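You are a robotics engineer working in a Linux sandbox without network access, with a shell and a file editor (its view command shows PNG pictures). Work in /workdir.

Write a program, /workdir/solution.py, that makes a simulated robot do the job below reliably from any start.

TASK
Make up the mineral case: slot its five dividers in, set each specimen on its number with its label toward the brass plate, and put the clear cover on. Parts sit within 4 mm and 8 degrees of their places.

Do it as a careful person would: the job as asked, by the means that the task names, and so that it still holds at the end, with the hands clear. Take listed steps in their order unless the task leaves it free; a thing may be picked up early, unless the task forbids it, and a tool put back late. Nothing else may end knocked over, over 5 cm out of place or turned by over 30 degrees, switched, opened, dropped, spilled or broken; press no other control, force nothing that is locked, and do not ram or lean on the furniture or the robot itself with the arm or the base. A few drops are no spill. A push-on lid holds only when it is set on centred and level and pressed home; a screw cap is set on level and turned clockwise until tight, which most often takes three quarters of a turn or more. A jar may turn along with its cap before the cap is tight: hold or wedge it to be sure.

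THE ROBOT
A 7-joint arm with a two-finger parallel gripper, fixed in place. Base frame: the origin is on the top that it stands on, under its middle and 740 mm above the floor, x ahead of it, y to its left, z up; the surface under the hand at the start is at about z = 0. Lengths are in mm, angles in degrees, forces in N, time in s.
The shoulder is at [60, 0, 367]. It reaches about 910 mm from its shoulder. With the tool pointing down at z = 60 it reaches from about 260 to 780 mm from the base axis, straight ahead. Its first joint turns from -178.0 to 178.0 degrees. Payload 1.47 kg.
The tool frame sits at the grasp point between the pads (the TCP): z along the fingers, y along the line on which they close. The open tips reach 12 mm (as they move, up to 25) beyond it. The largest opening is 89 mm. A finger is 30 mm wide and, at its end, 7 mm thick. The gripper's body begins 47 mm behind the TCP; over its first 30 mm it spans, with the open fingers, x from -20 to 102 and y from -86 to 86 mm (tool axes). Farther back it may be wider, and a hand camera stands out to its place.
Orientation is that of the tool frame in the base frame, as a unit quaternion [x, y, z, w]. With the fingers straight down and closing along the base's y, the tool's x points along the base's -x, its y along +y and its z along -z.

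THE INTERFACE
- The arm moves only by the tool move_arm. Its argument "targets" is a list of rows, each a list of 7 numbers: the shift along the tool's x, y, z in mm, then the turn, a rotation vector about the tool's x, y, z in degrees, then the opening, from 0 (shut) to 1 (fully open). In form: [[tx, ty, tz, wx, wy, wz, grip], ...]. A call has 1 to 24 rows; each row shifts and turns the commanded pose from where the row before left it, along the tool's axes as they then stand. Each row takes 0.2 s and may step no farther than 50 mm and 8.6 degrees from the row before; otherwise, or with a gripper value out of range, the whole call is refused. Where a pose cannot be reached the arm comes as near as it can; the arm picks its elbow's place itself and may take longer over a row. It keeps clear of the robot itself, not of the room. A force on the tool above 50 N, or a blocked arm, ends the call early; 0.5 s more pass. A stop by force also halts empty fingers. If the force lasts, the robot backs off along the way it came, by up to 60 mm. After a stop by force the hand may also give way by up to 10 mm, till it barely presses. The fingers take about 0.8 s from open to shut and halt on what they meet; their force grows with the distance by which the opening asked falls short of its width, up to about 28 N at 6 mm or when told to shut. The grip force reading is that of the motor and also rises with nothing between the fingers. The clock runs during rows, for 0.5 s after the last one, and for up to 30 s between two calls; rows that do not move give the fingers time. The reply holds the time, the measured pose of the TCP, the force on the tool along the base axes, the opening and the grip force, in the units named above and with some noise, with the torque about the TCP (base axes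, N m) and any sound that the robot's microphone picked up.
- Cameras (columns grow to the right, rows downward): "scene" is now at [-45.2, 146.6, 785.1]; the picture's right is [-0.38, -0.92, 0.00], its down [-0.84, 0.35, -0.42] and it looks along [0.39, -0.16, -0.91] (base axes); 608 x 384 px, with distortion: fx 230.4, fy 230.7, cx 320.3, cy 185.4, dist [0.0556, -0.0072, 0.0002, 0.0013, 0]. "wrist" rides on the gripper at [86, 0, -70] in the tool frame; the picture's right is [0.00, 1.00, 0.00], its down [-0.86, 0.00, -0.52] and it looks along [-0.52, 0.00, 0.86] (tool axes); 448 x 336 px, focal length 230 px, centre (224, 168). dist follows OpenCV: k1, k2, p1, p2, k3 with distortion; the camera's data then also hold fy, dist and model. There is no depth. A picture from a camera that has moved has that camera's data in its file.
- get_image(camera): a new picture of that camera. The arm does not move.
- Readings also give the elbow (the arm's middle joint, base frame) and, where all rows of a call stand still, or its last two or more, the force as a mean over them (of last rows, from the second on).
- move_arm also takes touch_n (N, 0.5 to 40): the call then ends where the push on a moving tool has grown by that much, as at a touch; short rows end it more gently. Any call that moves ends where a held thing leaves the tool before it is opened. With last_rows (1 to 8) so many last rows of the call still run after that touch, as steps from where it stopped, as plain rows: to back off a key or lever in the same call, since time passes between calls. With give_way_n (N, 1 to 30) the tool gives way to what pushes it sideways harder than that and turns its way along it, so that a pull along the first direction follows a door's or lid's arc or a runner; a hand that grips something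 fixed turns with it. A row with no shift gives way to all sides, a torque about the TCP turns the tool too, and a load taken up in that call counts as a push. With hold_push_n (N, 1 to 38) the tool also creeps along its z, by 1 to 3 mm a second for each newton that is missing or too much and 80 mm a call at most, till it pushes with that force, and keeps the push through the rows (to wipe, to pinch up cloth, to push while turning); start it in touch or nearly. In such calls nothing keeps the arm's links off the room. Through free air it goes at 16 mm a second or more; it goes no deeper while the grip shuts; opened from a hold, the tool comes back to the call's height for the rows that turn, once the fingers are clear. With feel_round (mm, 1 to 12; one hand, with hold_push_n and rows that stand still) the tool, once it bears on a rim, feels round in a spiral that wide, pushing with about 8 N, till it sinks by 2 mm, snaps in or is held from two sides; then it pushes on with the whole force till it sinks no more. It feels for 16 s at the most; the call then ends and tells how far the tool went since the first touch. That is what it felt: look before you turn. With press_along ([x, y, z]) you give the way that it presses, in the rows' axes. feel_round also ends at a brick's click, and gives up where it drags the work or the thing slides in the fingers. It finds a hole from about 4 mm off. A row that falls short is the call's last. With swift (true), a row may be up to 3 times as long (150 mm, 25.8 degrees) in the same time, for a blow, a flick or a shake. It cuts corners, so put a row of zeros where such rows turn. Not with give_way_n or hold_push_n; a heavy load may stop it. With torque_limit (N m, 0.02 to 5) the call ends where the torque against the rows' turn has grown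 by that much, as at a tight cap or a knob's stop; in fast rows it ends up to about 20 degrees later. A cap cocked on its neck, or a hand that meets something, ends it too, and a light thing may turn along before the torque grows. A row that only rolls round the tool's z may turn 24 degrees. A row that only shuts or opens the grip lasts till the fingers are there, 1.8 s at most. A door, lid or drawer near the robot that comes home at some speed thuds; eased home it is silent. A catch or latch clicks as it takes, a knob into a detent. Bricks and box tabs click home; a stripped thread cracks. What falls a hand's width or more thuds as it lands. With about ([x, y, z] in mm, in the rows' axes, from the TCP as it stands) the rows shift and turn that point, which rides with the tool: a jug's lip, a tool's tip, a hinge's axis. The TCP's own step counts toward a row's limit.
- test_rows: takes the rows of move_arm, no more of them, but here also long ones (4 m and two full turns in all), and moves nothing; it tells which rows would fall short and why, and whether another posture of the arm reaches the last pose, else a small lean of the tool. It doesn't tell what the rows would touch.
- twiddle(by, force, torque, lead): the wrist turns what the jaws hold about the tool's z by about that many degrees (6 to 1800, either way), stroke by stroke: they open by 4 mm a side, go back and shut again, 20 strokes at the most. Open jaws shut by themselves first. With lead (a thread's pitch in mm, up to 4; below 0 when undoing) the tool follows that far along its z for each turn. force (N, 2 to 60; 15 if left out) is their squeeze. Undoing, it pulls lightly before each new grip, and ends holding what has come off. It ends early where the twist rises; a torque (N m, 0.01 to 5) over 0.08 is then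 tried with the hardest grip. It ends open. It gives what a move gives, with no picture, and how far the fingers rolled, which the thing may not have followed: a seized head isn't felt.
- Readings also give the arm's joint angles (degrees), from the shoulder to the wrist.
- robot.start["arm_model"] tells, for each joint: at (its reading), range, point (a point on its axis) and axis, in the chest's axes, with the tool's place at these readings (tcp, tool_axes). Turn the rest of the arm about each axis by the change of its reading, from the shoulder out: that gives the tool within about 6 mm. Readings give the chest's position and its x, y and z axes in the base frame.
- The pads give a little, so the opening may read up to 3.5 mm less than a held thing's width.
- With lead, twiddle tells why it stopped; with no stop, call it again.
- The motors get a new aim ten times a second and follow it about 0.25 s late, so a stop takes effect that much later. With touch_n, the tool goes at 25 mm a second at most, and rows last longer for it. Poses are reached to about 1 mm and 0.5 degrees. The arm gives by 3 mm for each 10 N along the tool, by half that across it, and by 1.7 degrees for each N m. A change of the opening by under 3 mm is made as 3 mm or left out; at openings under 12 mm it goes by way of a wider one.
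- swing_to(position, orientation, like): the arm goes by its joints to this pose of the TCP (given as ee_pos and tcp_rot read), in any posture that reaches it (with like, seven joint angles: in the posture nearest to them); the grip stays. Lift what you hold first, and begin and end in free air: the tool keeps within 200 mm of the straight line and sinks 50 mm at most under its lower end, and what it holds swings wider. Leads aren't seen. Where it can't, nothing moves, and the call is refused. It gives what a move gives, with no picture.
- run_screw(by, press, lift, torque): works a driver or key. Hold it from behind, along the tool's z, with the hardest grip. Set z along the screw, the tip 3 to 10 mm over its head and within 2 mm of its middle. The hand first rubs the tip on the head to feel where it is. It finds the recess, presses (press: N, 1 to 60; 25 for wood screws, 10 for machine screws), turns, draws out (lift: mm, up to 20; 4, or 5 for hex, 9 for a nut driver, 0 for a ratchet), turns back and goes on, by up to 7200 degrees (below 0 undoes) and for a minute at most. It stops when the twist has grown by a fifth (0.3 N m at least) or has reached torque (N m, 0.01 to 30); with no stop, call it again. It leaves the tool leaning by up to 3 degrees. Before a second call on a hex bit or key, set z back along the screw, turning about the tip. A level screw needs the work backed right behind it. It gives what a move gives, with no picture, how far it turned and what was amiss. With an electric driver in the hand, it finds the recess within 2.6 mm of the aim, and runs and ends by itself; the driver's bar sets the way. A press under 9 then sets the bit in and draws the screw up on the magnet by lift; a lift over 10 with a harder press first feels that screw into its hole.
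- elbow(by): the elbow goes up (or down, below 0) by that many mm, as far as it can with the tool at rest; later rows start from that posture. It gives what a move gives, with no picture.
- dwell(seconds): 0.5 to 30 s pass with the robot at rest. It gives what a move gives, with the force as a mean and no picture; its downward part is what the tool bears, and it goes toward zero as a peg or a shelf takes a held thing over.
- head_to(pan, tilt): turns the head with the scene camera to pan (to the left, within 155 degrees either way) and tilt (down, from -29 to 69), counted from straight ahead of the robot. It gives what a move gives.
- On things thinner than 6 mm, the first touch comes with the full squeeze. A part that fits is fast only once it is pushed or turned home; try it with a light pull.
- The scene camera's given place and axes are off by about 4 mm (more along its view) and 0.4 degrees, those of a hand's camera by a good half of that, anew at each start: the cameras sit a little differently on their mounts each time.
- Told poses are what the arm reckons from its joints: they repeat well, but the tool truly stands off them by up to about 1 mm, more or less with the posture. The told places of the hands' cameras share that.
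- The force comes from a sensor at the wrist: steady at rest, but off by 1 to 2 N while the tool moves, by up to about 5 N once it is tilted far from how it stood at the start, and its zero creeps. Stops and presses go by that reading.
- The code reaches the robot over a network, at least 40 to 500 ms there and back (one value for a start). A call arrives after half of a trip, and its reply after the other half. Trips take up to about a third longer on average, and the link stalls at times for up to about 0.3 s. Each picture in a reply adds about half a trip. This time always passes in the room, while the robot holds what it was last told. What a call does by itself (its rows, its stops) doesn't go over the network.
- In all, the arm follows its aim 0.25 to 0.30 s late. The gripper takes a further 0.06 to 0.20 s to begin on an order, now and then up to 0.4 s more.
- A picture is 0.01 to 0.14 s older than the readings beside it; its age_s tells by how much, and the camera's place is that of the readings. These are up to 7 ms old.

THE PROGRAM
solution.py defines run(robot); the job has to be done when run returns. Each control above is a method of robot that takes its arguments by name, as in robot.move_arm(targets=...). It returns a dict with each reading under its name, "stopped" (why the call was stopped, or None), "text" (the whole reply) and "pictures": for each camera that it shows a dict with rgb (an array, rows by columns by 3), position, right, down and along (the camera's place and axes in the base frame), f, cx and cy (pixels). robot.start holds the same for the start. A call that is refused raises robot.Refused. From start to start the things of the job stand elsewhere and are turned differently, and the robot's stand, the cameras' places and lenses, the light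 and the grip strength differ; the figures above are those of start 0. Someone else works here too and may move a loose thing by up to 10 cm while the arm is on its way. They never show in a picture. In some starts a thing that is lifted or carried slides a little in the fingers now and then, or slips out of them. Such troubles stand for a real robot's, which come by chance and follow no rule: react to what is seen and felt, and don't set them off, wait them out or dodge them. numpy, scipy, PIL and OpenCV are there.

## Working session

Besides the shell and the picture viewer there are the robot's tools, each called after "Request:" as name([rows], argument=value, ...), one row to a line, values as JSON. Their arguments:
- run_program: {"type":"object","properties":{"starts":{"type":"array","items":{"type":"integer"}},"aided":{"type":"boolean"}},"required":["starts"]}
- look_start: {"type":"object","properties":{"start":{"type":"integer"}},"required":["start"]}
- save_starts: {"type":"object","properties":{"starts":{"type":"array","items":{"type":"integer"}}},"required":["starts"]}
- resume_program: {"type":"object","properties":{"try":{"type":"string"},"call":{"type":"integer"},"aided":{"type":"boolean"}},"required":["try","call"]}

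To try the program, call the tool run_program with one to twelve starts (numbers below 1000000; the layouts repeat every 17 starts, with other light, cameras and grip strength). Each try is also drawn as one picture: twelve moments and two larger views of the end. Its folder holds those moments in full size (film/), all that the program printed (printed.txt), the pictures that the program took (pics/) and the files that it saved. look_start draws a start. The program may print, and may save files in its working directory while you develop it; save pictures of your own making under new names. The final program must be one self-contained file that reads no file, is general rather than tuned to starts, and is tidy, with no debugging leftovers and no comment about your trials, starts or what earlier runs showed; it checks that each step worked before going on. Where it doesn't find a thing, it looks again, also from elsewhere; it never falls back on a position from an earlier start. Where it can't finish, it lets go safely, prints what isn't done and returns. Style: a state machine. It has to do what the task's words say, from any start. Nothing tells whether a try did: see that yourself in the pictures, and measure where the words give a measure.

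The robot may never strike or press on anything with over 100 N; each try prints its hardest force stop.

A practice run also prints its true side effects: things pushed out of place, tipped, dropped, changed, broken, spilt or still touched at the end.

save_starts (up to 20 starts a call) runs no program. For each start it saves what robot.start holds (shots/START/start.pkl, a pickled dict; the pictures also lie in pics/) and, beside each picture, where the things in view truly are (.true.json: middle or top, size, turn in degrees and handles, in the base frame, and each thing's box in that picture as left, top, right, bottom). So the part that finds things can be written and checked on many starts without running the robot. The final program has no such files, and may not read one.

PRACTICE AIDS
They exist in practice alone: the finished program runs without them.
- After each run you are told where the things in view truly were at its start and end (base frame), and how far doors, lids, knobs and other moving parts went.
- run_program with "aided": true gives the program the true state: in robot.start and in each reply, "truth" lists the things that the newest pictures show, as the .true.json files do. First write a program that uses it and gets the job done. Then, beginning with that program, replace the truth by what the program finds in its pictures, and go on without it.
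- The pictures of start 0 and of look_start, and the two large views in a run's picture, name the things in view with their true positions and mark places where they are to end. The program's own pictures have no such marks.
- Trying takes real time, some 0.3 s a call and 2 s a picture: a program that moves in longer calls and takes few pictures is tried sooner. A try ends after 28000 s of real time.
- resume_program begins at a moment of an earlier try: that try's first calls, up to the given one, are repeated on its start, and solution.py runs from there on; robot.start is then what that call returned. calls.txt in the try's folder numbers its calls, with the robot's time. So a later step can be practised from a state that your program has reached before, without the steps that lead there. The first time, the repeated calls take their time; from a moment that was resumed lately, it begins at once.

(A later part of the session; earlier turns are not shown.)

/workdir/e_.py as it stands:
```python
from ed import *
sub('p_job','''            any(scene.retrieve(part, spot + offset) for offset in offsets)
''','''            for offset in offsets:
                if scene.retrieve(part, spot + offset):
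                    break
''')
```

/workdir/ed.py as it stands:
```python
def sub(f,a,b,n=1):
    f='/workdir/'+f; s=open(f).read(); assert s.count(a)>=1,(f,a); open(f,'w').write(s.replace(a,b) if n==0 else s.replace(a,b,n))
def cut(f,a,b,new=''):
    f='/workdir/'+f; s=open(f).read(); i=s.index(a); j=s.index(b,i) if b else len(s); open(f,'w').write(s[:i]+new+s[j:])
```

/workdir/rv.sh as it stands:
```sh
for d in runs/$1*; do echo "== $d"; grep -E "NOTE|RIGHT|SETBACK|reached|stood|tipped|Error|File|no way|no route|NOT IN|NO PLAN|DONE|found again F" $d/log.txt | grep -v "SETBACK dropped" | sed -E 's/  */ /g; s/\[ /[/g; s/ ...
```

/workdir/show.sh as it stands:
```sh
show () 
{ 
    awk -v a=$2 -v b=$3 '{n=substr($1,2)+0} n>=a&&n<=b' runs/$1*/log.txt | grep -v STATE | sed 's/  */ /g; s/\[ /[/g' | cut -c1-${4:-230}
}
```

Request:
run_program(starts=[139,140,154,155], aided=true)

```text
start 139: the program ran to its end; ended at 5709 s after 3672 calls; force stops 0; side effects: none; picture: runs/034_start139/film.png
truly, at the start (base frame, mm): mineral case middle [267.0, 138.0, 3.0], turned -101.0 degrees; short divider middle [433.0, 280.0, 3.0], turned -42.0 degrees; short divider middle [445.0, 91.0, 3.0], turned -14.0 degrees; short divider middle [481.0, 157.0, 3.0], turned -26.0 degrees; short divider middle [425.0, -63.0, 3.0], turned -13.0 degrees; long divider middle [367.0, 111.0, 3.0], turned -102.0 degrees; talc specimen middle [323.0, -94.0, 12.0], turned 119.0 degrees; gypsum specimen middle [507.0, 583.0, 12.0], turned 155.0 degrees; fluorite specimen middle [543.0, 292.0, 10.0], turned 113.0 degrees; apatite specimen middle [271.0, 384.0, 12.0], turned -4.0 degrees; feldspar specimen middle [249.0, -57.0, 12.0], turned -116.0 degrees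; quartz specimen middle [165.0, 349.0, 13.0], turned -11.0 degrees; topaz specimen middle [349.0, 457.0, 12.0], turned 95.0 degrees; corundum specimen middle [522.0, 217.0, 11.0], turned 19.0 degrees; diamond specimen middle [492.0, 429.0, 10.0], turned 105.0 degrees; case cover middle [369.0, -297.0, 26.0], turned -113.0 degrees
truly, at the end (base frame, mm): mineral case middle [267.0, 139.0, 3.0], turned -102.0 degrees; short divider middle [277.0, 161.0, 8.0], turned -11.0 degrees; short divider middle [258.0, 67.0, 8.0], turned -12.0 degrees; short divider middle [267.0, 114.0, 8.0], turned -11.0 degrees; short divider middle [287.0, 208.0, 8.0], turned -12.0 degrees; long divider middle [273.0, 138.0, 8.0], turned -102.0 degrees; talc specimen middle [314.0, 224.0, 52.0], turned -101.0 degrees; gypsum specimen middle [306.0, 180.0, 18.0], turned -102.0 degrees; calcite specimen middle [317.0, 228.0, 16.0], turned -102.0 degrees; fluorite specimen middle [287.0, 86.0, 16.0], turned -101.0 degrees; feldspar specimen middle [268.0, 236.0, 18.0], turned -101.0 degrees; quartz specimen middle [259.0, 189.0, 19.0], turned -102.0 degrees; topaz specimen middle [249.0, 143.0, 18.0], turned -102.0 degrees; corundum specimen middle [240.0, 96.0, 17.0], turned -102.0 degrees; case cover middle [369.0, -297.0, 26.0], turned -113.0 degrees; mineral leaflet middle [633.0, 35.0, 119.0], turned -103.0 degrees
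Not done: specimens (2 not in place), cover (1 not in place)

start 140: the program ran to its end; ended at 1341 s after 860 calls; force stops 2, the hardest at 50 N; side effects: none; picture: runs/034_start140/film.png
truly, at the start (base frame, mm): mineral case middle [274.0, -149.0, 1.0], turned 176.0 degrees; short divider middle [466.0, -301.0, 1.0], turned -96.0 degrees; short divider middle [321.0, -372.0, 1.0], turned -95.0 degrees; short divider middle [288.0, -371.0, 1.0], turned -82.0 degrees; short divider middle [228.0, -371.0, 1.0], turned -82.0 degrees; long divider middle [307.0, -289.0, 1.0], turned -172.0 degrees; talc specimen middle [44.0, -184.0, 10.0], turned 30.0 degrees; gypsum specimen middle [455.0, -52.0, 10.0], turned 120.0 degrees; calcite specimen middle [-28.0, -260.0, 9.0], turned 58.0 degrees; fluorite specimen middle [633.0, -391.0, 9.0], turned -78.0 degrees; apatite specimen middle [513.0, 24.0, 10.0], turned -169.0 degrees; feldspar specimen middle [-187.0, -204.0, 10.0], turned 165.0 degrees; quartz specimen middle [713.0, -445.0, 11.0], turned 5.0 degrees; topaz specimen middle [530.0, -182.0, 11.0], turned -56.0 degrees; corundum specimen middle [547.0, -351.0, 10.0], turned -28.0 degrees; diamond specimen middle [737.0, -230.0, 9.0], turned -95.0 degrees
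truly, at the end (base frame, mm): mineral case middle [274.0, -149.0, 1.0], turned 176.0 degrees; short divider middle [345.0, -160.0, 7.0], turned -94.0 degrees; short divider middle [297.0, -157.0, 7.0], turned -94.0 degrees; short divider middle [249.0, -154.0, 7.0], turned -94.0 degrees; short divider middle [201.0, -151.0, 7.0], turned 86.0 degrees; long divider middle [273.0, -156.0, 7.0], turned 176.0 degrees; talc specimen middle [368.0, -186.0, 16.0], turned 176.0 degrees; gypsum specimen middle [319.0, -182.0, 16.0], turned 176.0 degrees; calcite specimen middle [272.0, -179.0, 15.0], turned 176.0 degrees; fluorite specimen middle [224.0, -177.0, 15.0], turned 176.0 degrees; apatite specimen middle [177.0, -174.0, 16.0], turned 176.0 degrees; feldspar specimen middle [371.0, -138.0, 16.0], turned 176.0 degrees; quartz specimen middle [323.0, -135.0, 17.0], turned 176.0 degrees; topaz specimen middle [275.0, -132.0, 17.0], turned 176.0 degrees; corundum specimen middle [225.0, -130.0, 16.0], turned 176.0 degrees; diamond specimen middle [178.0, -125.0, 15.0], turned 176.0 degrees

start 154: the program ran to its end; ended at 1416 s after 793 calls; force stops 0; side effects: none; picture: runs/034_start154/film.png
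truly, at the start (base frame, mm): mineral case middle [257.0, -208.0, 2.0], turned -89.0 degrees; short divider middle [420.0, -83.0, 2.0], turned -15.0 degrees; short divider middle [432.0, -183.0, 2.0], turned 1.0 degrees; short divider middle [424.0, -261.0, 2.0], turned -2.0 degrees; short divider middle [435.0, -303.0, 2.0], turned 1.0 degrees; long divider middle [355.0, -215.0, 2.0], turned -89.0 degrees; talc specimen middle [168.0, -421.0, 11.0], turned -14.0 degrees; gypsum specimen middle [371.0, 131.0, 11.0], turned 92.0 degrees; calcite specimen middle [173.0, -570.0, 10.0], turned -110.0 degrees; fluorite specimen middle [341.0, 322.0, 10.0], turned 69.0 degrees; apatite specimen middle [200.0, 17.0, 11.0], turned 176.0 degrees; feldspar specimen middle [393.0, -376.0, 11.0], turned 83.0 degrees; quartz specimen middle [382.0, 25.0, 12.0], turned 62.0 degrees; topaz specimen middle [416.0, 238.0, 12.0], turned 140.0 degrees; corundum specimen middle [300.0, 1.0, 11.0], turned -78.0 degrees; diamond specimen middle [517.0, 71.0, 9.0], turned -5.0 degrees
truly, at the end (base frame, mm): mineral case middle [257.0, -208.0, 2.0], turned -89.0 degrees; short divider middle [262.0, -135.0, 8.0], turned -179.0 degrees; short divider middle [262.0, -184.0, 8.0], turned 1.0 degrees; short divider middle [263.0, -232.0, 8.0], turned 1.0 degrees; short divider middle [264.0, -280.0, 8.0], turned 1.0 degrees; long divider middle [263.0, -208.0, 8.0], turned -89.0 degrees; talc specimen middle [285.0, -112.0, 17.0], turned -89.0 degrees; gypsum specimen middle [287.0, -160.0, 17.0], turned -89.0 degrees; calcite specimen middle [287.0, -207.0, 16.0], turned -90.0 degrees; fluorite specimen middle [289.0, -256.0, 16.0], turned -88.0 degrees; apatite specimen middle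 [289.0, -303.0, 17.0], turned -89.0 degrees; feldspar specimen middle [237.0, -113.0, 17.0], turned -88.0 degrees; quartz specimen middle [238.0, -158.0, 18.0], turned -89.0 degrees; topaz specimen middle [238.0, -208.0, 18.0], turned -89.0 degrees; corundum specimen middle [240.0, -256.0, 17.0], turned -89.0 degrees; diamond specimen middle [242.0, -304.0, 15.0], turned -89.0 degrees

start 155: the program ran to its end; ended at 1684 s after 986 calls; force stops 0; side effects: none; picture: runs/034_start155/film.png
truly, at the start (base frame, mm): mineral case middle [211.0, 354.0, 8.0], turned -86.0 degrees; short divider middle [390.0, 343.0, 8.0], turned 1.0 degrees; short divider middle [400.0, 399.0, 8.0], turned 7.0 degrees; short divider middle [403.0, 290.0, 8.0], turned -1.0 degrees; short divider middle [410.0, 202.0, 8.0], turned -4.0 degrees; long divider middle [309.0, 343.0, 8.0], turned -91.0 degrees; talc specimen middle [374.0, 143.0, 17.0], turned -90.0 degrees; gypsum specimen middle [503.0, 551.0, 17.0], turned -13.0 degrees; calcite specimen middle [253.0, -93.0, 16.0], turned 178.0 degrees; fluorite specimen middle [251.0, 544.0, 16.0], turned -149.0 degrees; apatite specimen middle [85.0, 740.0, 17.0], turned -131.0 degrees; feldspar specimen middle [171.0, 118.0, 17.0], turned -77.0 degrees; quartz specimen middle [233.0, 638.0, 18.0], turned -7.0 degrees; topaz specimen middle [326.0, 666.0, 18.0], turned -56.0 degrees; corundum specimen middle [187.0, 783.0, 17.0], turned -84.0 degrees; diamond specimen middle [407.0, 484.0, 16.0], turned -170.0 degrees
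truly, at the end (base frame, mm): mineral case middle [211.0, 355.0, 8.0], turned -86.0 degrees; short divider middle [221.0, 283.0, 14.0], turned 4.0 degrees; short divider middle [215.0, 379.0, 14.0], turned 4.0 degrees; short divider middle [218.0, 331.0, 14.0], turned 4.0 degrees; short divider middle [212.0, 427.0, 14.0], turned 4.0 degrees; long divider middle [217.0, 355.0, 14.0], turned -86.0 degrees; talc specimen middle [234.0, 453.0, 23.0], turned -86.0 degrees; gypsum specimen middle [238.0, 405.0, 23.0], turned -85.0 degrees; calcite specimen middle [242.0, 358.0, 22.0], turned -86.0 degrees; fluorite specimen middle [244.0, 309.0, 22.0], turned -86.0 degrees; apatite specimen middle [248.0, 261.0, 23.0], turned -86.0 degrees; feldspar specimen middle [187.0, 449.0, 23.0], turned -86.0 degrees; quartz specimen middle [190.0, 402.0, 24.0], turned -86.0 degrees; topaz specimen middle [192.0, 354.0, 24.0], turned -85.0 degrees; corundum specimen middle [195.0, 306.0, 23.0], turned -87.0 degrees; diamond specimen middle [199.0, 257.0, 22.0], turned -86.0 degrees
```

```bash
cd /workdir && sed -i "s#f='/workdir/'+f;#f='/workdir/'+(f if '.' in f else 'src/'+f+'.py');#" ed.py && python3 e_.py; for s in 140 154 155; do bash rv.sh 034_start$s | cut -c1-120 | grep -v "reached\|stood"; done; bash rv.sh 034_start139 | cut -c1-120 | head -50
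```

```text
== runs/034_start140
[299] drop case
[316] stray calcite 1.25 [331.4, -142.2, 14.9], 41, [0.6, -0.2, -0.3, 2.8, 41. , 41. ]
[316] plan calcite RIGHT 0, 0 0 42.00 28.00 5.32
[344] stray calcite 1.30 [498.3, -155. , -8.1], 2, [0.5, 0.5, -0.1, 0. , 2. , 0. ]
[381] drop topple
[398] stray quartz 1.38 [367.1, -41.1, -7.6], 1, [1.5, 0.2, 0.9, -0. , 1.4, 0. ]
[433] drop case
[450] stray gypsum 1.34 [383.1, -177.5, 14. ], 10, [0.8, -0.7, 0.2, -0.7, 9.9, 9. ]
[450] plan gypsum RIGHT 0, 5.0 10 14.50 0.00 1.06
[478] stray gypsum 1.37 [485.2, -37.5, -8. ], 1, [1.3, 0.3, 0.5, 0.2, 0.6, 0. ]
[516] drop case
[533] stray feldspar 1.21 [223.2, -237.6, 17.4], 117, [1.2, -0.8, 0.1, -73.7, 116.9, 116. ]
[533] plan feldspar RIGHT 0, 0 0 42.00 38.00 8.87
[562] stray feldspar 1.31 [487.1, -35.6, -7.3], 1, [1.2, 0.3, 1.2, 0.4, 0.6, 0. ]
[572] SETBACK it is not between the fingers [482.8 -38.6 32.5]
[588] stray feldspar 1.35 [559.3, 9.3, -7.6], 1, [1.6, 0.5, 0.9, 0.6, 1.2, 0. ]
[626] drop case
[643] stray talc 1.25 [123.9, -277.1, 15.8], 115, [0.7, -0.1, 0. , -179.7, 114.8, 114. ]
[643] plan talc RIGHT 0, 0 0 12.00 44.00 19.34
[648] SETBACK the fingers have not shut on it [143.8 -266.6 55.8]
[665] stray talc 1.36 [124. , -277.3, 15.6], 114, [0.8, -0.3, -0.1, 90.5, 114.5, 114. ]
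[665] plan talc RIGHT 0, 0 0 12.00 44.00 18.08
[670] SETBACK the fingers have not shut on it [142.7 -266.2 56.4]
[687] stray talc 1.29 [124.1, -277.8, 15.8], 114, [1. , 0. , 0.1, 89.4, 114.4, 114. ]
[687] plan talc RIGHT 0, 0 0 12.00 44.00 20.28
[693] SETBACK the fingers have not shut on it [143.2 -266.6 55.9]
[712] stray talc 1.32 [124.2, -277.8, 15.5], 114, [1.1, 0.1, -0.1, -90.2, 114.4, 114. ]
[712] plan talc RIGHT 0, 0 0 12.00 44.00 18.36
[743] stray talc 1.39 [-164.4, -369.9, -7.7], 1, [-0.2, -1. , 0.8, -0.1, 0.8, 0. ]
[784] drop case
[801] stray the cover 1.13 [287.4, -176.6, 10.1], 10, None
[801] plan the cover RIGHT 0, 0 10 21.40 0.00 0.90
[829] stray the cover 1.18 [25.8, -433.4, -7.3], 0, None
[858] DONE ['the cover unseen']
== runs/034_start154
[272] drop case
[289] stray corundum 1.16 [251.8, -194.6, 29.4], 46, [0.8, 0.4, -0.2, -6.2, 46.2, 46. ]
[289] plan corundum RIGHT 0, 0 0 42.00 28.00 7.02
[298] SETBACK the held thing left the tool; the commanded pose is now the measured one [155.3 -404.3 92.7]
[315] stray corundum 1.31 [198.5, -508.9, 15.7], 123, [-1.3, -0. , -1.2, -0.6, 123.4, 123. ]
[315] plan corundum RIGHT 0, 0 0 42.00 38.00 11.39
[323] SETBACK the held thing left the tool; the commanded pose is now the measured one [192.3 -465.5 77.3]
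[340] stray corundum 1.30 [98.9, -446.4, -7.3], 1, [-0.3, -0.4, -0.3, -0.3, 0.7, 0. ]
[381] drop topple
[398] stray calcite 1.24 [85.8, -473.1, -7.8], 2, [-0.7, -0.4, -0.8, -0.5, 2.1, 0. ]
[433] drop case
[450] stray fluorite 0.92 [274.6, -187.7, 28.3], 32, [-0.4, -0.1, -0.3, -4.2, 32. , 32. ]
[450] plan fluorite RIGHT 0, 5.0 20 22 0.00 4.93
[478] stray fluorite 0.90 [132.7, -429.7, -8. ], 1, [-69.5, -29.9, -1. , 1.9, 1.1, 0. ]
[480] plan fluorite RIGHT 0, 5.0 0 22 0.00 1.43
[485] SETBACK the fingers have not shut on it [136.7 -430.6 33. ]
[502] stray fluorite 1.19 [201.3, -401. , -6.8], 1, [-0.5, -1.1, 0.2, 0.5, 0.7, 0. ]
[540] drop case
[557] stray diamond 1.30 [350.5, -102.8, 15.7], 133, [0.8, -1.1, -0.8, -3.1, 132.8, 132. ]
[557] plan diamond RIGHT 0, 0 0 42.00 38.00 12.25
[589] stray diamond 1.27 [480.8, 113.6, -7.7], 1, [0.7, -0.2, 0.3, -0.1, 0.7, 0. ]
[629] drop case
[646] stray apatite 1.19 [281.1, -220. , 27.1], 39, [-0.3, -0.6, -0.5, 5.3, 38.7, 38. ]
[646] plan apatite RIGHT 0, 5.0 30 21 0.00 5.32
[674] stray apatite 1.34 [132.3, -430.2, -6.9], 0, [-0.7, -0.2, 0.6, -0.4, 0.1, 0. ]
[716] drop case
[733] stray the cover 1.00 [269.3, -224.8, 25.9], 10, None
[733] plan the cover RIGHT 0, 0 10 21.40 0.00 1.15
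[761] stray the cover 0.99 [44. , -431.2, -8.1], 0, None
[792] DONE ['the cover unseen']
== runs/034_start155
[288] drop case
[306] stray calcite 1.07 [197. , 464.9, 21.4], 10, [0.1, 0.5, 0.1, -0.4, 9.6, 9. ]
[306] plan calcite RIGHT 0, 5.0 0 20.50 0.00 1.03
[334] stray calcite 1.34 [33.2, 437.2, -0.6], 1, [0. , 0.4, 0.4, -0.2, 1.1, 0. ]
[371] drop topple
[388] stray quartz 1.36 [44. , 657.1, 22.8], 123, [1.1, 0.7, 0.1, 90.8, 123.3, 123. ]
[388] plan quartz RIGHT 0, 0 0 42.00 38.00 11.12
[416] stray quartz 1.39 [31.4, 433.4, -0.3], 1, [0.8, 0.3, 1.2, 0. , 1.3, 0. ]
[452] drop case
[469] stray gypsum 1.40 [65.5, 359.3, -1. ], 2, [0.7, -0.5, 0.4, 0.5, 2.4, 0. ]
[505] drop case
[522] stray feldspar 1.23 [236.7, 327.9, 35.2], 37, [-0.2, 0.8, 0.9, 4.9, 37.5, 37. ]
[522] plan feldspar RIGHT 0, 5.0 0 24 0.00 7.13
[551] stray feldspar 1.34 [33.8, 436.8, -0.1], 0, [-0. , 0.8, 1.4, -0.1, 0.4, 0. ]
[587] drop case
[604] stray talc 0.42 [233.7, 452. , 13.7], 2, [20.3, 112. , -17.8, -33.7, 1.9, 45. ]
[659] no route [46.6 49.3 1.1 67.4 7.1 39.2 -17.6] [-134.1 -32. -1.8 160.5 17.3 70.7 -144. ]
[659] no route [46.6 49.3 1.1 67.4 7.1 39.2 -17.6] [-142.6 -5.6 -6. 144.6 19.7 77.2 -159. ]
[659] no route [46.6 49.3 1.1 67.4 7.1 39.2 -17.6] [-152.9 -15.7 -7.8 154.9 23.4 74.4 -153. ]
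[659] no route [46.6 49.3 1.1 67.4 7.1 39.2 -17.6] [-161.1 -30.6 -13.5 166.7 23.2 72.8 -144. ]
[659] no route [46.6 49.3 1.1 67.4 7.1 39.2 -17.6] [-112. -53.3 0.9 170.3 8.8 69.9 -135. ]
[659] no route [46.6 49.3 1.1 67.4 7.1 39.2 -17.6] [-101.9 -52.5 0.5 169.8 -6.6 70.3 141. ]
[659] no route [46.6 49.3 1.1 67.4 7.1 39.2 -17.6] [-146.1 -22.5 0.2 145.7 9. 69.6 30. ]
[659] no route [46.6 49.3 1.1 67.4 7.1 39.2 -17.6] [-151.8 -12.3 -15.7 140.4 20. 90.7 -153. ]
[659] no route [46.6 49.3 1.1 67.4 7.1 39.2 -17.6] [-131.4 -38.9 -4.9 150.8 14.5 86.1 -138. ]
[659] no route [46.6 49.3 1.1 67.4 7.1 39.2 -17.6] [-148.2 14. -8.9 121.2 15.2 78.4 15. ]
[659] no route [46.6 49.3 1.1 67.4 7.1 39.2 -17.6] [-140.5 -49. -3.4 157. 18.4 86.1 -126. ]
[659] no route [46.6 49.3 1.1 67.4 7.1 39.2 -17.6] [-118.4 -56.9 0.6 160.9 -4.1 73.7 63. ]
[678] no route [13.6 52.1 -112.7 171.9 57.2 70.1 -15.2] [-0.6 13.8 -10.6 141.4 15.1 -15. -6. ]
[678] no route [13.6 52.1 -112.7 171.9 57.2 70.1 -15.2] [56.2 32. -60.5 134.9 23.1 -1.7 24. ]
[678] no route [13.6 52.1 -112.7 171.9 57.2 70.1 -15.2] [0.9 19.9 -12.6 111.8 -1. 40. -150. ]
[678] no route [13.6 52.1 -112.7 171.9 57.2 70.1 -15.2] [10.4 12.2 -10.7 112.7 -14.4 48.6 -111. ]
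[678] no route [13.6 52.1 -112.7 171.9 57.2 70.1 -15.2] [-4.3 29.8 -14. 77.6 9. 78.2 -159. ]
[678] no route [13.6 52.1 -112.7 171.9 57.2 70.1 -15.2] [0.3 -1.6 -2. 147. 56.2 -15.6 -42. ]
[678] no route [13.6 52.1 -112.7 171.9 57.2 70.1 -15.2] [13.3 -1.7 -19.3 136.4 -78. 24.3 102. ]
[678] no route [13.6 52.1 -112.7 171.9 57.2 70.1 -15.2] [-18.7 -2.5 18.9 148. -74.1 21.9 -72. ]
[678] no route [13.6 52.1 -112.7 171.9 57.2 70.1 -15.2] [99.1 62.6 -69.6 159.5 30. -17.5 60. ]
[678] no route [13.6 52.1 -112.7 171.9 57.2 70.1 -15.2] [88.5 -18.4 1.8 151.9 -1.4 56.4 -9. ]
[678] no route [13.6 52.1 -112.7 171.9 57.2 70.1 -15.2] [75.2 -18. 7.3 151.3 3.1 56.5 0. ]
[678] no route [13.6 52.1 -112.7 171.9 57.2 70.1 -15.2] [72.2 -19.3 2.5 152.6 4. 56.4 12. ]
[678] no route [13.6 52.1 -112.7 171.9 57.2 70.1 -15.2] [159.2 -41.5 -52.7 155.7 -38.7 68.8 -3. ]
[683] no route [57.5 -10.5 3.1 134.6 6.2 70.2 17.5] [-150.5 -4.6 -2.4 144.2 29.4 72.5 -150. ]
[683] no route [57.5 -10.5 3.1 134.6 6.2 70.2 17.5] [-149.8 -18.7 -11.6 158.4 33.2 66.3 -141. ]
[683] no route [57.5 -10.5 3.1 134.6 6.2 70.2 17.5] [-136.7 -37.3 -1.5 167.1 11.4 52.2 75. ]
[729] no route [84. 19.7 11.7 133.9 -32.8 2.3 26.4] [-130.4 -17.8 -3.7 165.8 21.3 51.8 -150. ]
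[729] no route [84. 19.7 11.7 133.9 -32.8 2.3 26.4] [159.7 7.1 54.2 150.6 18.6 60.4 -159. ]
[729] no route [84. 19.7 11.7 133.9 -32.8 2.3 26.4] [-120.2 -4.2 -36.1 160.1 29.2 57.5 -159. ]
[729] no route [84. 19.7 11.7 133.9 -32.8 2.3 26.4] [-135.1 -30.3 13.2 174. 21.9 43.5 39. ]
[729] no route [84. 19.7 11.7 133.9 -32.8 2.3 26.4] [158.1 4.3 40.5 158. -148. -36.6 30. ]
[732] no route [103.1 65.8 -118.3 175.8 50.6 63.7 66.9] [-131.2 -29.7 -4.4 162.1 16.7 66.5 -144. ]
[732] no route [103.1 65.8 -118.3 175.8 50.6 63.7 66.9] [160.2 -17.7 23. 162.6 34.9 75.7 -162. ]
[732] no route [103.1 65.8 -118.3 175.8 50.6 63.7 66.9] [-133.6 -25.3 -4.2 162. 10.2 54.8 36. ]
[732] no route [103.1 65.8 -118.3 175.8 50.6 63.7 66.9] [-136.6 8. -14.3 140. 19.9 65.3 15. ]
[732] no route [103.1 65.8 -118.3 175.8 50.6 63.7 66.9] [-143.5 -40.4 1.1 169.2 23.5 67.2 -135. ]
[772] no route [-5.4 19.9 -7.9 159.5 130.2 -38.5 -3.5] [17.7 76.6 -110.2 172.7 65.7 88.9 -15. ]
[784] no route [63.2 96.1 -102. 174.3 68.3 96.7 -94.1] [9.5 98.6 -106.2 175.2 73.5 109.8 -6. ]
[789] found again False feldspar [187.1 449.2 5. ] [0.1 0.2 0.5 -0.2 0. 0. ]
[804] stray talc 1.35 [221.3, 330.7, 37.8], 43, [-0.1, 0.8, 1.4, 0.7, 42.7, 45. ]
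[804] plan talc RIGHT 0, 0 0 42.00 28.00 1.37
[833] stray talc 1.44 [36.2, 435.8, -0.2], 1, [0.6, 0.9, 1.3, 0.3, 1.2, 0. ]
[874] drop case
[891] stray the cover 1.25 [198.6, 344.5, 27. ], 16, None
[891] plan the cover RIGHT 0, 0 10 21.40 0.00 1.27
[919] stray the cover 1.21 [7. , 433.9, -1.1], 0, None
[928] SETBACK it is gone [6.4 433.8 125.3]
[944] stray the cover 1.23 [-5.1, 497.6, -1.3], 0, None
[971] DONE ['the cover unseen']
== runs/034_start139
[282] NOT IN SEAT diamond
[282] SETBACK not everything is in its seat [244.8 169. 134.4]
[298] stray diamond 0.27 [229.8, 47.6, 25. ], 173, [1.5, 0.1, -14.9, -82.6, 173.3, 22. ]
[423] no route [43.3 63.3 -3.6 69.1 10.7 7.7 -7.3] [-26.1 35.2 -17.9 110.5 6.7 12.2 15. ]
[423] no route [43.3 63.3 -3.6 69.1 10.7 7.7 -7.3] [11.5 50.1 -48.6 118.1 11.4 2.2 51. ]
[446] found again False a short [274.9 159.6 -0.6] [-2.1 -0.4 0.4 -0.4 0. 0. ]
[545] drop case
[562] stray diamond 0.76 [222.7, 49.7, 10.9], 16, [-1.8, -3.3, 4.2, -9.1, 16.1, 22. ]
[576] stray diamond 0.48 [229.3, 46.6, 23.1], 170, [-0.2, -0.7, -16.6, -53.7, 169.7, 22. ]
[590] stray diamond 0.90 [220.1, 49.5, 8.3], 22, [-0.4, 0. , 1. , 0.4, 22.5, 22. ]
[604] stray apatite 0.61 [309.6, 225.1, 9.3], 27, [4.9, -0.7, 7.8, -1.7, 26.6, 0. ]
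[618] stray apatite 0.46 [310.5, 223.3, 4.4], 6, [-2.5, 0.1, 4.8, 0.7, 5.6, 0. ]
[632] stray apatite 0.66 [312.1, 225.1, 9. ], 13, [3.1, 1.4, 9. , -3.9, 13.2, 0. ]
[646] stray apatite 0.55 [312.4, 226.4, 9.7], 4, [-0.5, 0. , 10.1, -0.2, 4.3, 0. ]
[660] stray apatite 0.40 [310.3, 223.7, 4.4], 4, [-2.4, -0.2, 4.9, -0.7, 3.6, 0. ]
[810] found again False diamond [220.1 49.5 8.3] [-0.4 0. 1. 0.4 22.5 22. ]
[810] plan diamond RIGHT 0, 5.0 30 28 0.00 10.34
[815] reached [-0.7 0.5 -0.6] [-0.1 0.3 0.7] None
[822] stood 2.17 [0.1 0.2 1.2] 25.70
[841] stray apatite 0.71 [305.9, 349.3, 5.1], 178, [-7.6, 124. , -31.4, -11.1, 178.3, 0. ]
[855] stray apatite 0.66 [306. , 349.8, 6.6], 179, [-6.8, 124.8, -29.9, 98.8, 179.1, 0. ]
[869] stray apatite 0.73 [305.6, 349.8, 5.3], 179, [-7.5, 124.4, -31.2, 156.3, 178.7, 0. ]
[883] stray apatite 0.77 [306.3, 349.4, 5.5], 177, [-7.5, 124.6, -31. , -106.8, 177.4, 0. ]
[897] stray apatite 0.75 [310.4, 224.2, 4.5], 6, [-0.8, -0.8, 5. , 0.2, 5.7, 0. ]
[911] stray diamond 1.17 [305.4, 349.4, -6. ], 2, [-0.9, -0.3, 1. , 0.4, 2.4, 0. ]
[1057] found again False diamond [305.7 350.2 -6.6] [-1.3 0.2 0.4 -0.2 0. 0. ]
[1095] drop topple
[1113] stray apatite 0.69 [310.2, 225.3, 3.6], 7, [-0.6, -0.3, 4. , 0.4, 6.9, 0. ]
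[1127] stray apatite 0.29 [313.5, 225.9, 9.2], 3, [0.4, 1.9, 9.7, 90. , 2.9, 0. ]
[1141] stray apatite 0.84 [311.9, 223.4, 7.5], 20, [4.3, 1.7, 6.9, -3.3, 20.2, 0. ]
[1155] stray fluorite 1.09 [109. , 472.4, -6. ], 3, [-1. , -0.8, 1. , -0. , 2.8, 0. ]
[1157] plan apatite RIGHT 0, 5.0 10 21 0.00 1.29
[1161] reached [0.9 -0.3 0.7] [0.3 -0.2 1.1] None
[1165] stood 15.70 [0.3 -0.3 0.5] 20.70
[1184] stray apatite 1.17 [309.1, 348.8, -5.5], 4, [-0.6, -1.1, 0.9, 0.3, 3.9, 0. ]
[1246] no route [-40.9 28.5 -49.8 148.6 30.3 59.5 160.5] [-16.1 14.7 12.9 147.4 28.2 53.4 -162. ]
[1246] no route [-40.9 28.5 -49.8 148.6 30.3 59.5 160.5] [-2.9 16.4 8.8 144.5 36.2 52.5 -159. ]
[1250] drop case
[1267] stray calcite 0.63 [309.2, 226.6, 11.8], 25, [-2. , 4.1, 3.1, 2. , 25.4, 29. ]
[1281] stray calcite 0.76 [311.9, 225.9, 12.2], 18, [-0.2, 1.1, 4.3, 4.1, 18.5, 29. ]
[1289] stray calcite 0.51 [310.2, 171.4, 20.3], 146, [-2.6, -47. , -17.8, -121.6, 145.7, 29. ]
[1297] stray calcite 0.64 [308. , 228.4, 10.9], 31, [-0.4, -0.1, 1.5, -1.3, 31. , 29. ]
[1305] stray calcite 0.52 [304.7, 177.6, 28.4], 171, [-9.7, -49.9, -12.4, -86.3, 171.2, 29. ]
[1472] found again False apatite [275.7 38.7 -0.6] [-0.3 0.7 -0.1 0.5 0. 0. ]
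[1488] drop case
[1506] stray calcite 1.08 [190.4, 229. , 17.3], 126, [-140.3, 3.7, -16.7, -86.7, 126.2, 29. ]
[1514] stray gypsum 0.55 [309.8, 229.9, 14.7], 30, [137.9, -9.6, 24.8, -1. , 29.6, 127. ]
[1529] stray gypsum 0.43 [308.3, 226.4, 14. ], 27, [139.6, -7.5, 24.5, 175.6, 27.3, 127. ]
[1543] stray gypsum 0.48 [273.6, 243.2, 35.1], 21, [90. , 12.4, 46.4, -96.3, 21.3, 127. ]
```

```bash
cd /workdir && sed -i 's/no way|no route|/no way|/' rv.sh; . ./show.sh; show 034_start139 255 284 200 | grep -v "  case"; sed -n 268,276p runs/034_start139/trace.txt | cut -c1-170; cat v3.py | head -30
```

```text
[256] down (1.4, -1.3) [-1.5 -0.7 11.6] [0.3 -0.4 -0.6] 25.20
[257] blocked err [-2.6 0.7 1.1 -5.1 0.3 5. ]
[259] hold 0.53 19 [0. -0.1 0. 0. -0.1 0.1] slid 0.53 19 [0.4 0. -0.6 0.6 -1.1 0.5] gap 25.20 err [-1.7 1. 0.6 -6.1 0.9 5. ] then [-1.7 1. 0.6 -6. 0.8 5. ] or [-2.4 1. 0.1 -5.6 0.4 5. ]
[259] case 0.65 396 [0.4 -0. -0.1 -0. 0. -0. ] far 0.65 [0.4 -0. -0.1 -0. 0. -0. ] err [-1.6 0.1 -0.2 -0.4]
[262] down (-1.4, 1.3) [1.8 0.1 16.1] [-0.7 0.4 0.5] 25.20
[263] blocked err [-1.4 1.9 0.5 -5.5 0.4 6. ]
[265] hold 0.55 19 [0.2 0.1 -0. 0.1 -0.3 0.7] slid 0.56 19 [0.6 0.1 -0.5 1.1 -0.9 1.5] gap 25.20 err [-2.5 1.1 0.8 -6.6 0.1 6. ] then [-2.8 1. 0.9 -5.8 0.2 6. ] or [-3.4 0.9 0.5 -5. 1.3 6. ]
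[265] case 0.65 375 [-1. 0.5 1. -0. 0. -0. ] far 0.65 [-1. 0.5 1. -0. 0. -0. ] err [-0.9 1. 1. -0.5]
[269] down (3.6, 0) [-0.4 -3.7 10.1] [0. 0.2 -0.2] 25.20
[272] case 0.64 387 [0.7 -0.1 -0. -0. -0. 0. ] far 0.64 [0.8 -0.1 -0. -0. -0. 0. ] err [-1.2 0.3 -0.1 -0.4]
[272] seat specimen 10 (diamond) 0.19 10 [0.9 0.7 -0. -0. 0. 1.8] None err [1.2 -1.2 -6.6 -4.4 0. 22. ]
[274] case 0.68 506 [0.4 0.1 -0.1 -0. 0. 0. ] far 0.68 [0.4 0.1 -0.1 -0. 0. 0. ] err [-1.1 -0.1 -0.2 -0.4]
[274] seat a long divider 0.66 51 [-0.2 0.9 0.2 -0. 0. -0.1] None err [-1.2 -0.3 -0.6 -0.4 0. 3. ]
[274] seat specimen 10 (diamond) 0.33 19 [1.8 0.9 0. -0. 0. 3.2] None err [1.4 -1.6 -6.6 -4.4 0. 22. ]
[274] seat a short divider 0.60 38 [0.5 -0.2 0. 0. 0. -0. ] None err [-1.1 0.2 0.4 -0.4 0. 0. ]
[274] seat a short divider 0.67 23 [0.3 0.3 0. 0. -0. -0. ] None err [-1.4 -0.9 0.4 -0.4 0. 0. ]
[274] seat a short divider 0.57 38 [0.6 -0.1 0. 0. -0. 0. ] None err [-2. 0.2 0.4 -0.4 0. 0. ]
[274] seat a short divider 0.51 38 [0.7 -0.1 0. 0. -0. -0. ] None err [-1.5 0.2 0.4 -0.4 0. 0. ]
[276] case 0.68 492 [0.1 -0.1 -0.4 -0. 0. 0. ] far 0.68 [0.1 -0.1 -0.4 -0. 0. 0. ] err [-1.2 -0.3 -0.5 -0.3]
[276] seat specimen 10 (diamond) 0.31 20 [1.5 0.8 0. -0. 0. 4.4] None err [1.3 -1.8 -6.6 -4.3 0. 22. ]
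[278] case 0.69 497 [-0. -0.1 -0. -0. 0. -0. ] far 0.69 [-0. -0.1 -0. -0. 0. -0. ] err [-1.3 -0.2 -0.1 -0.4]
[278] seat specimen 10 (diamond) 0.89 9 [2.7 -5.3 0.2 0. 0. 4.3] None err [1.1 -1.7 -6.6 -4.4 0. 22. ]
[280] case 0.69 482 [-0.1 0.4 -0.3 -0. 0. -0. ] far 0.69 [-0.1 0.4 -0.3 -0. 0. -0. ] err [-1. -0.2 -0.4 -0.4]
[280] seat specimen 10 (diamond) 0.30 20 [1. 0.8 0. -0. 0. 3.7] None err [1.5 -1.7 -6.6 -4.4 0. 22. ]
[282] case 0.71 464 [0.7 0.1 0.4 0. -0. 0. ] far 0.71 [0.7 0.1 0.4 0. -0. 0. ] err [-1. -0.9 0.3 -0.4]
[282] seat specimen 10 (diamond) 0.63 16 [-0.2 1. 0. -0. -0. 3.4] None err [1.4 -2.4 -6.6 -4.4 0. 22. ]
[282] NOT IN SEAT specimen 10 (diamond)
[282] SETBACK not everything is in its seat [244.8 169. 134.4]
268 move_arm 386.1 [236.5, 47.5, 59.3] q [24, 5, -10, 171, 28, 20, 6] F [0.6, -0.6, 1.9] [0.04, 0.09, 0.01] gap 25.2 27.8  
269 move_arm 387.9 [236.3, 47.0, 54.8] q [24, 7, -8, 171, 31, 19, 4] F [0.0, 0.2, -0.2] [-0.02, 0.0, 0.01] gap 25.2 27.7 stopped in row 6: the force on the tool changed b
270 move_arm 388.9 [236.3, 46.9, 54.7] q [24, 7, -8, 171, 31, 19, 4] F [-0.1, 0.1, 0.1] [-0.01, 0.0, 0.0] gap 33.7 0.1  
271 move_arm 390.1 [236.2, 47.5, 96.5] q [21, -9, -12, 173, 10, 30, 19] F [0.1, -0.3, 0.0] [0.04, 0.02, -0.01] gap 33.7 0.1  
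272 get_image taken
273 swing_to 394.5 [300.3, 100.3, 132.5] q [20, -5, -11, 160, 32, 42, -147] F [-0.1, -0.4, 0.1] [0.04, 0.0, -0.01] gap 33.7 0.1  
274 get_image taken
275 swing_to 401.3 [241.3, 173.6, 132.4] q [62, -8, -4, 165, -40, 40, 144] F [0.3, -0.1, 0.1] [0.01, 0.05, 0.0] gap 33.7 0.1  
276 get_image taken
from L import *
ims=[]; crop='-c' in sys.argv
for a in sys.argv[1:]:
    if a=='-c': continue
    if 'start' in a: R=Run(a); continue
    im=np.uint8(255*(R.pic(int(a)).rgb[:,:,::-1]/255)**.75)
    if crop: im=cv2.resize(im[120:250,159:289],None,fx=2.5,fy=2.5,interpolation=cv2.INTER_CUBIC)
    ims.append(text(im.copy(),a))
mont(ims,'view/a.png',4 if crop else 3,1)
```

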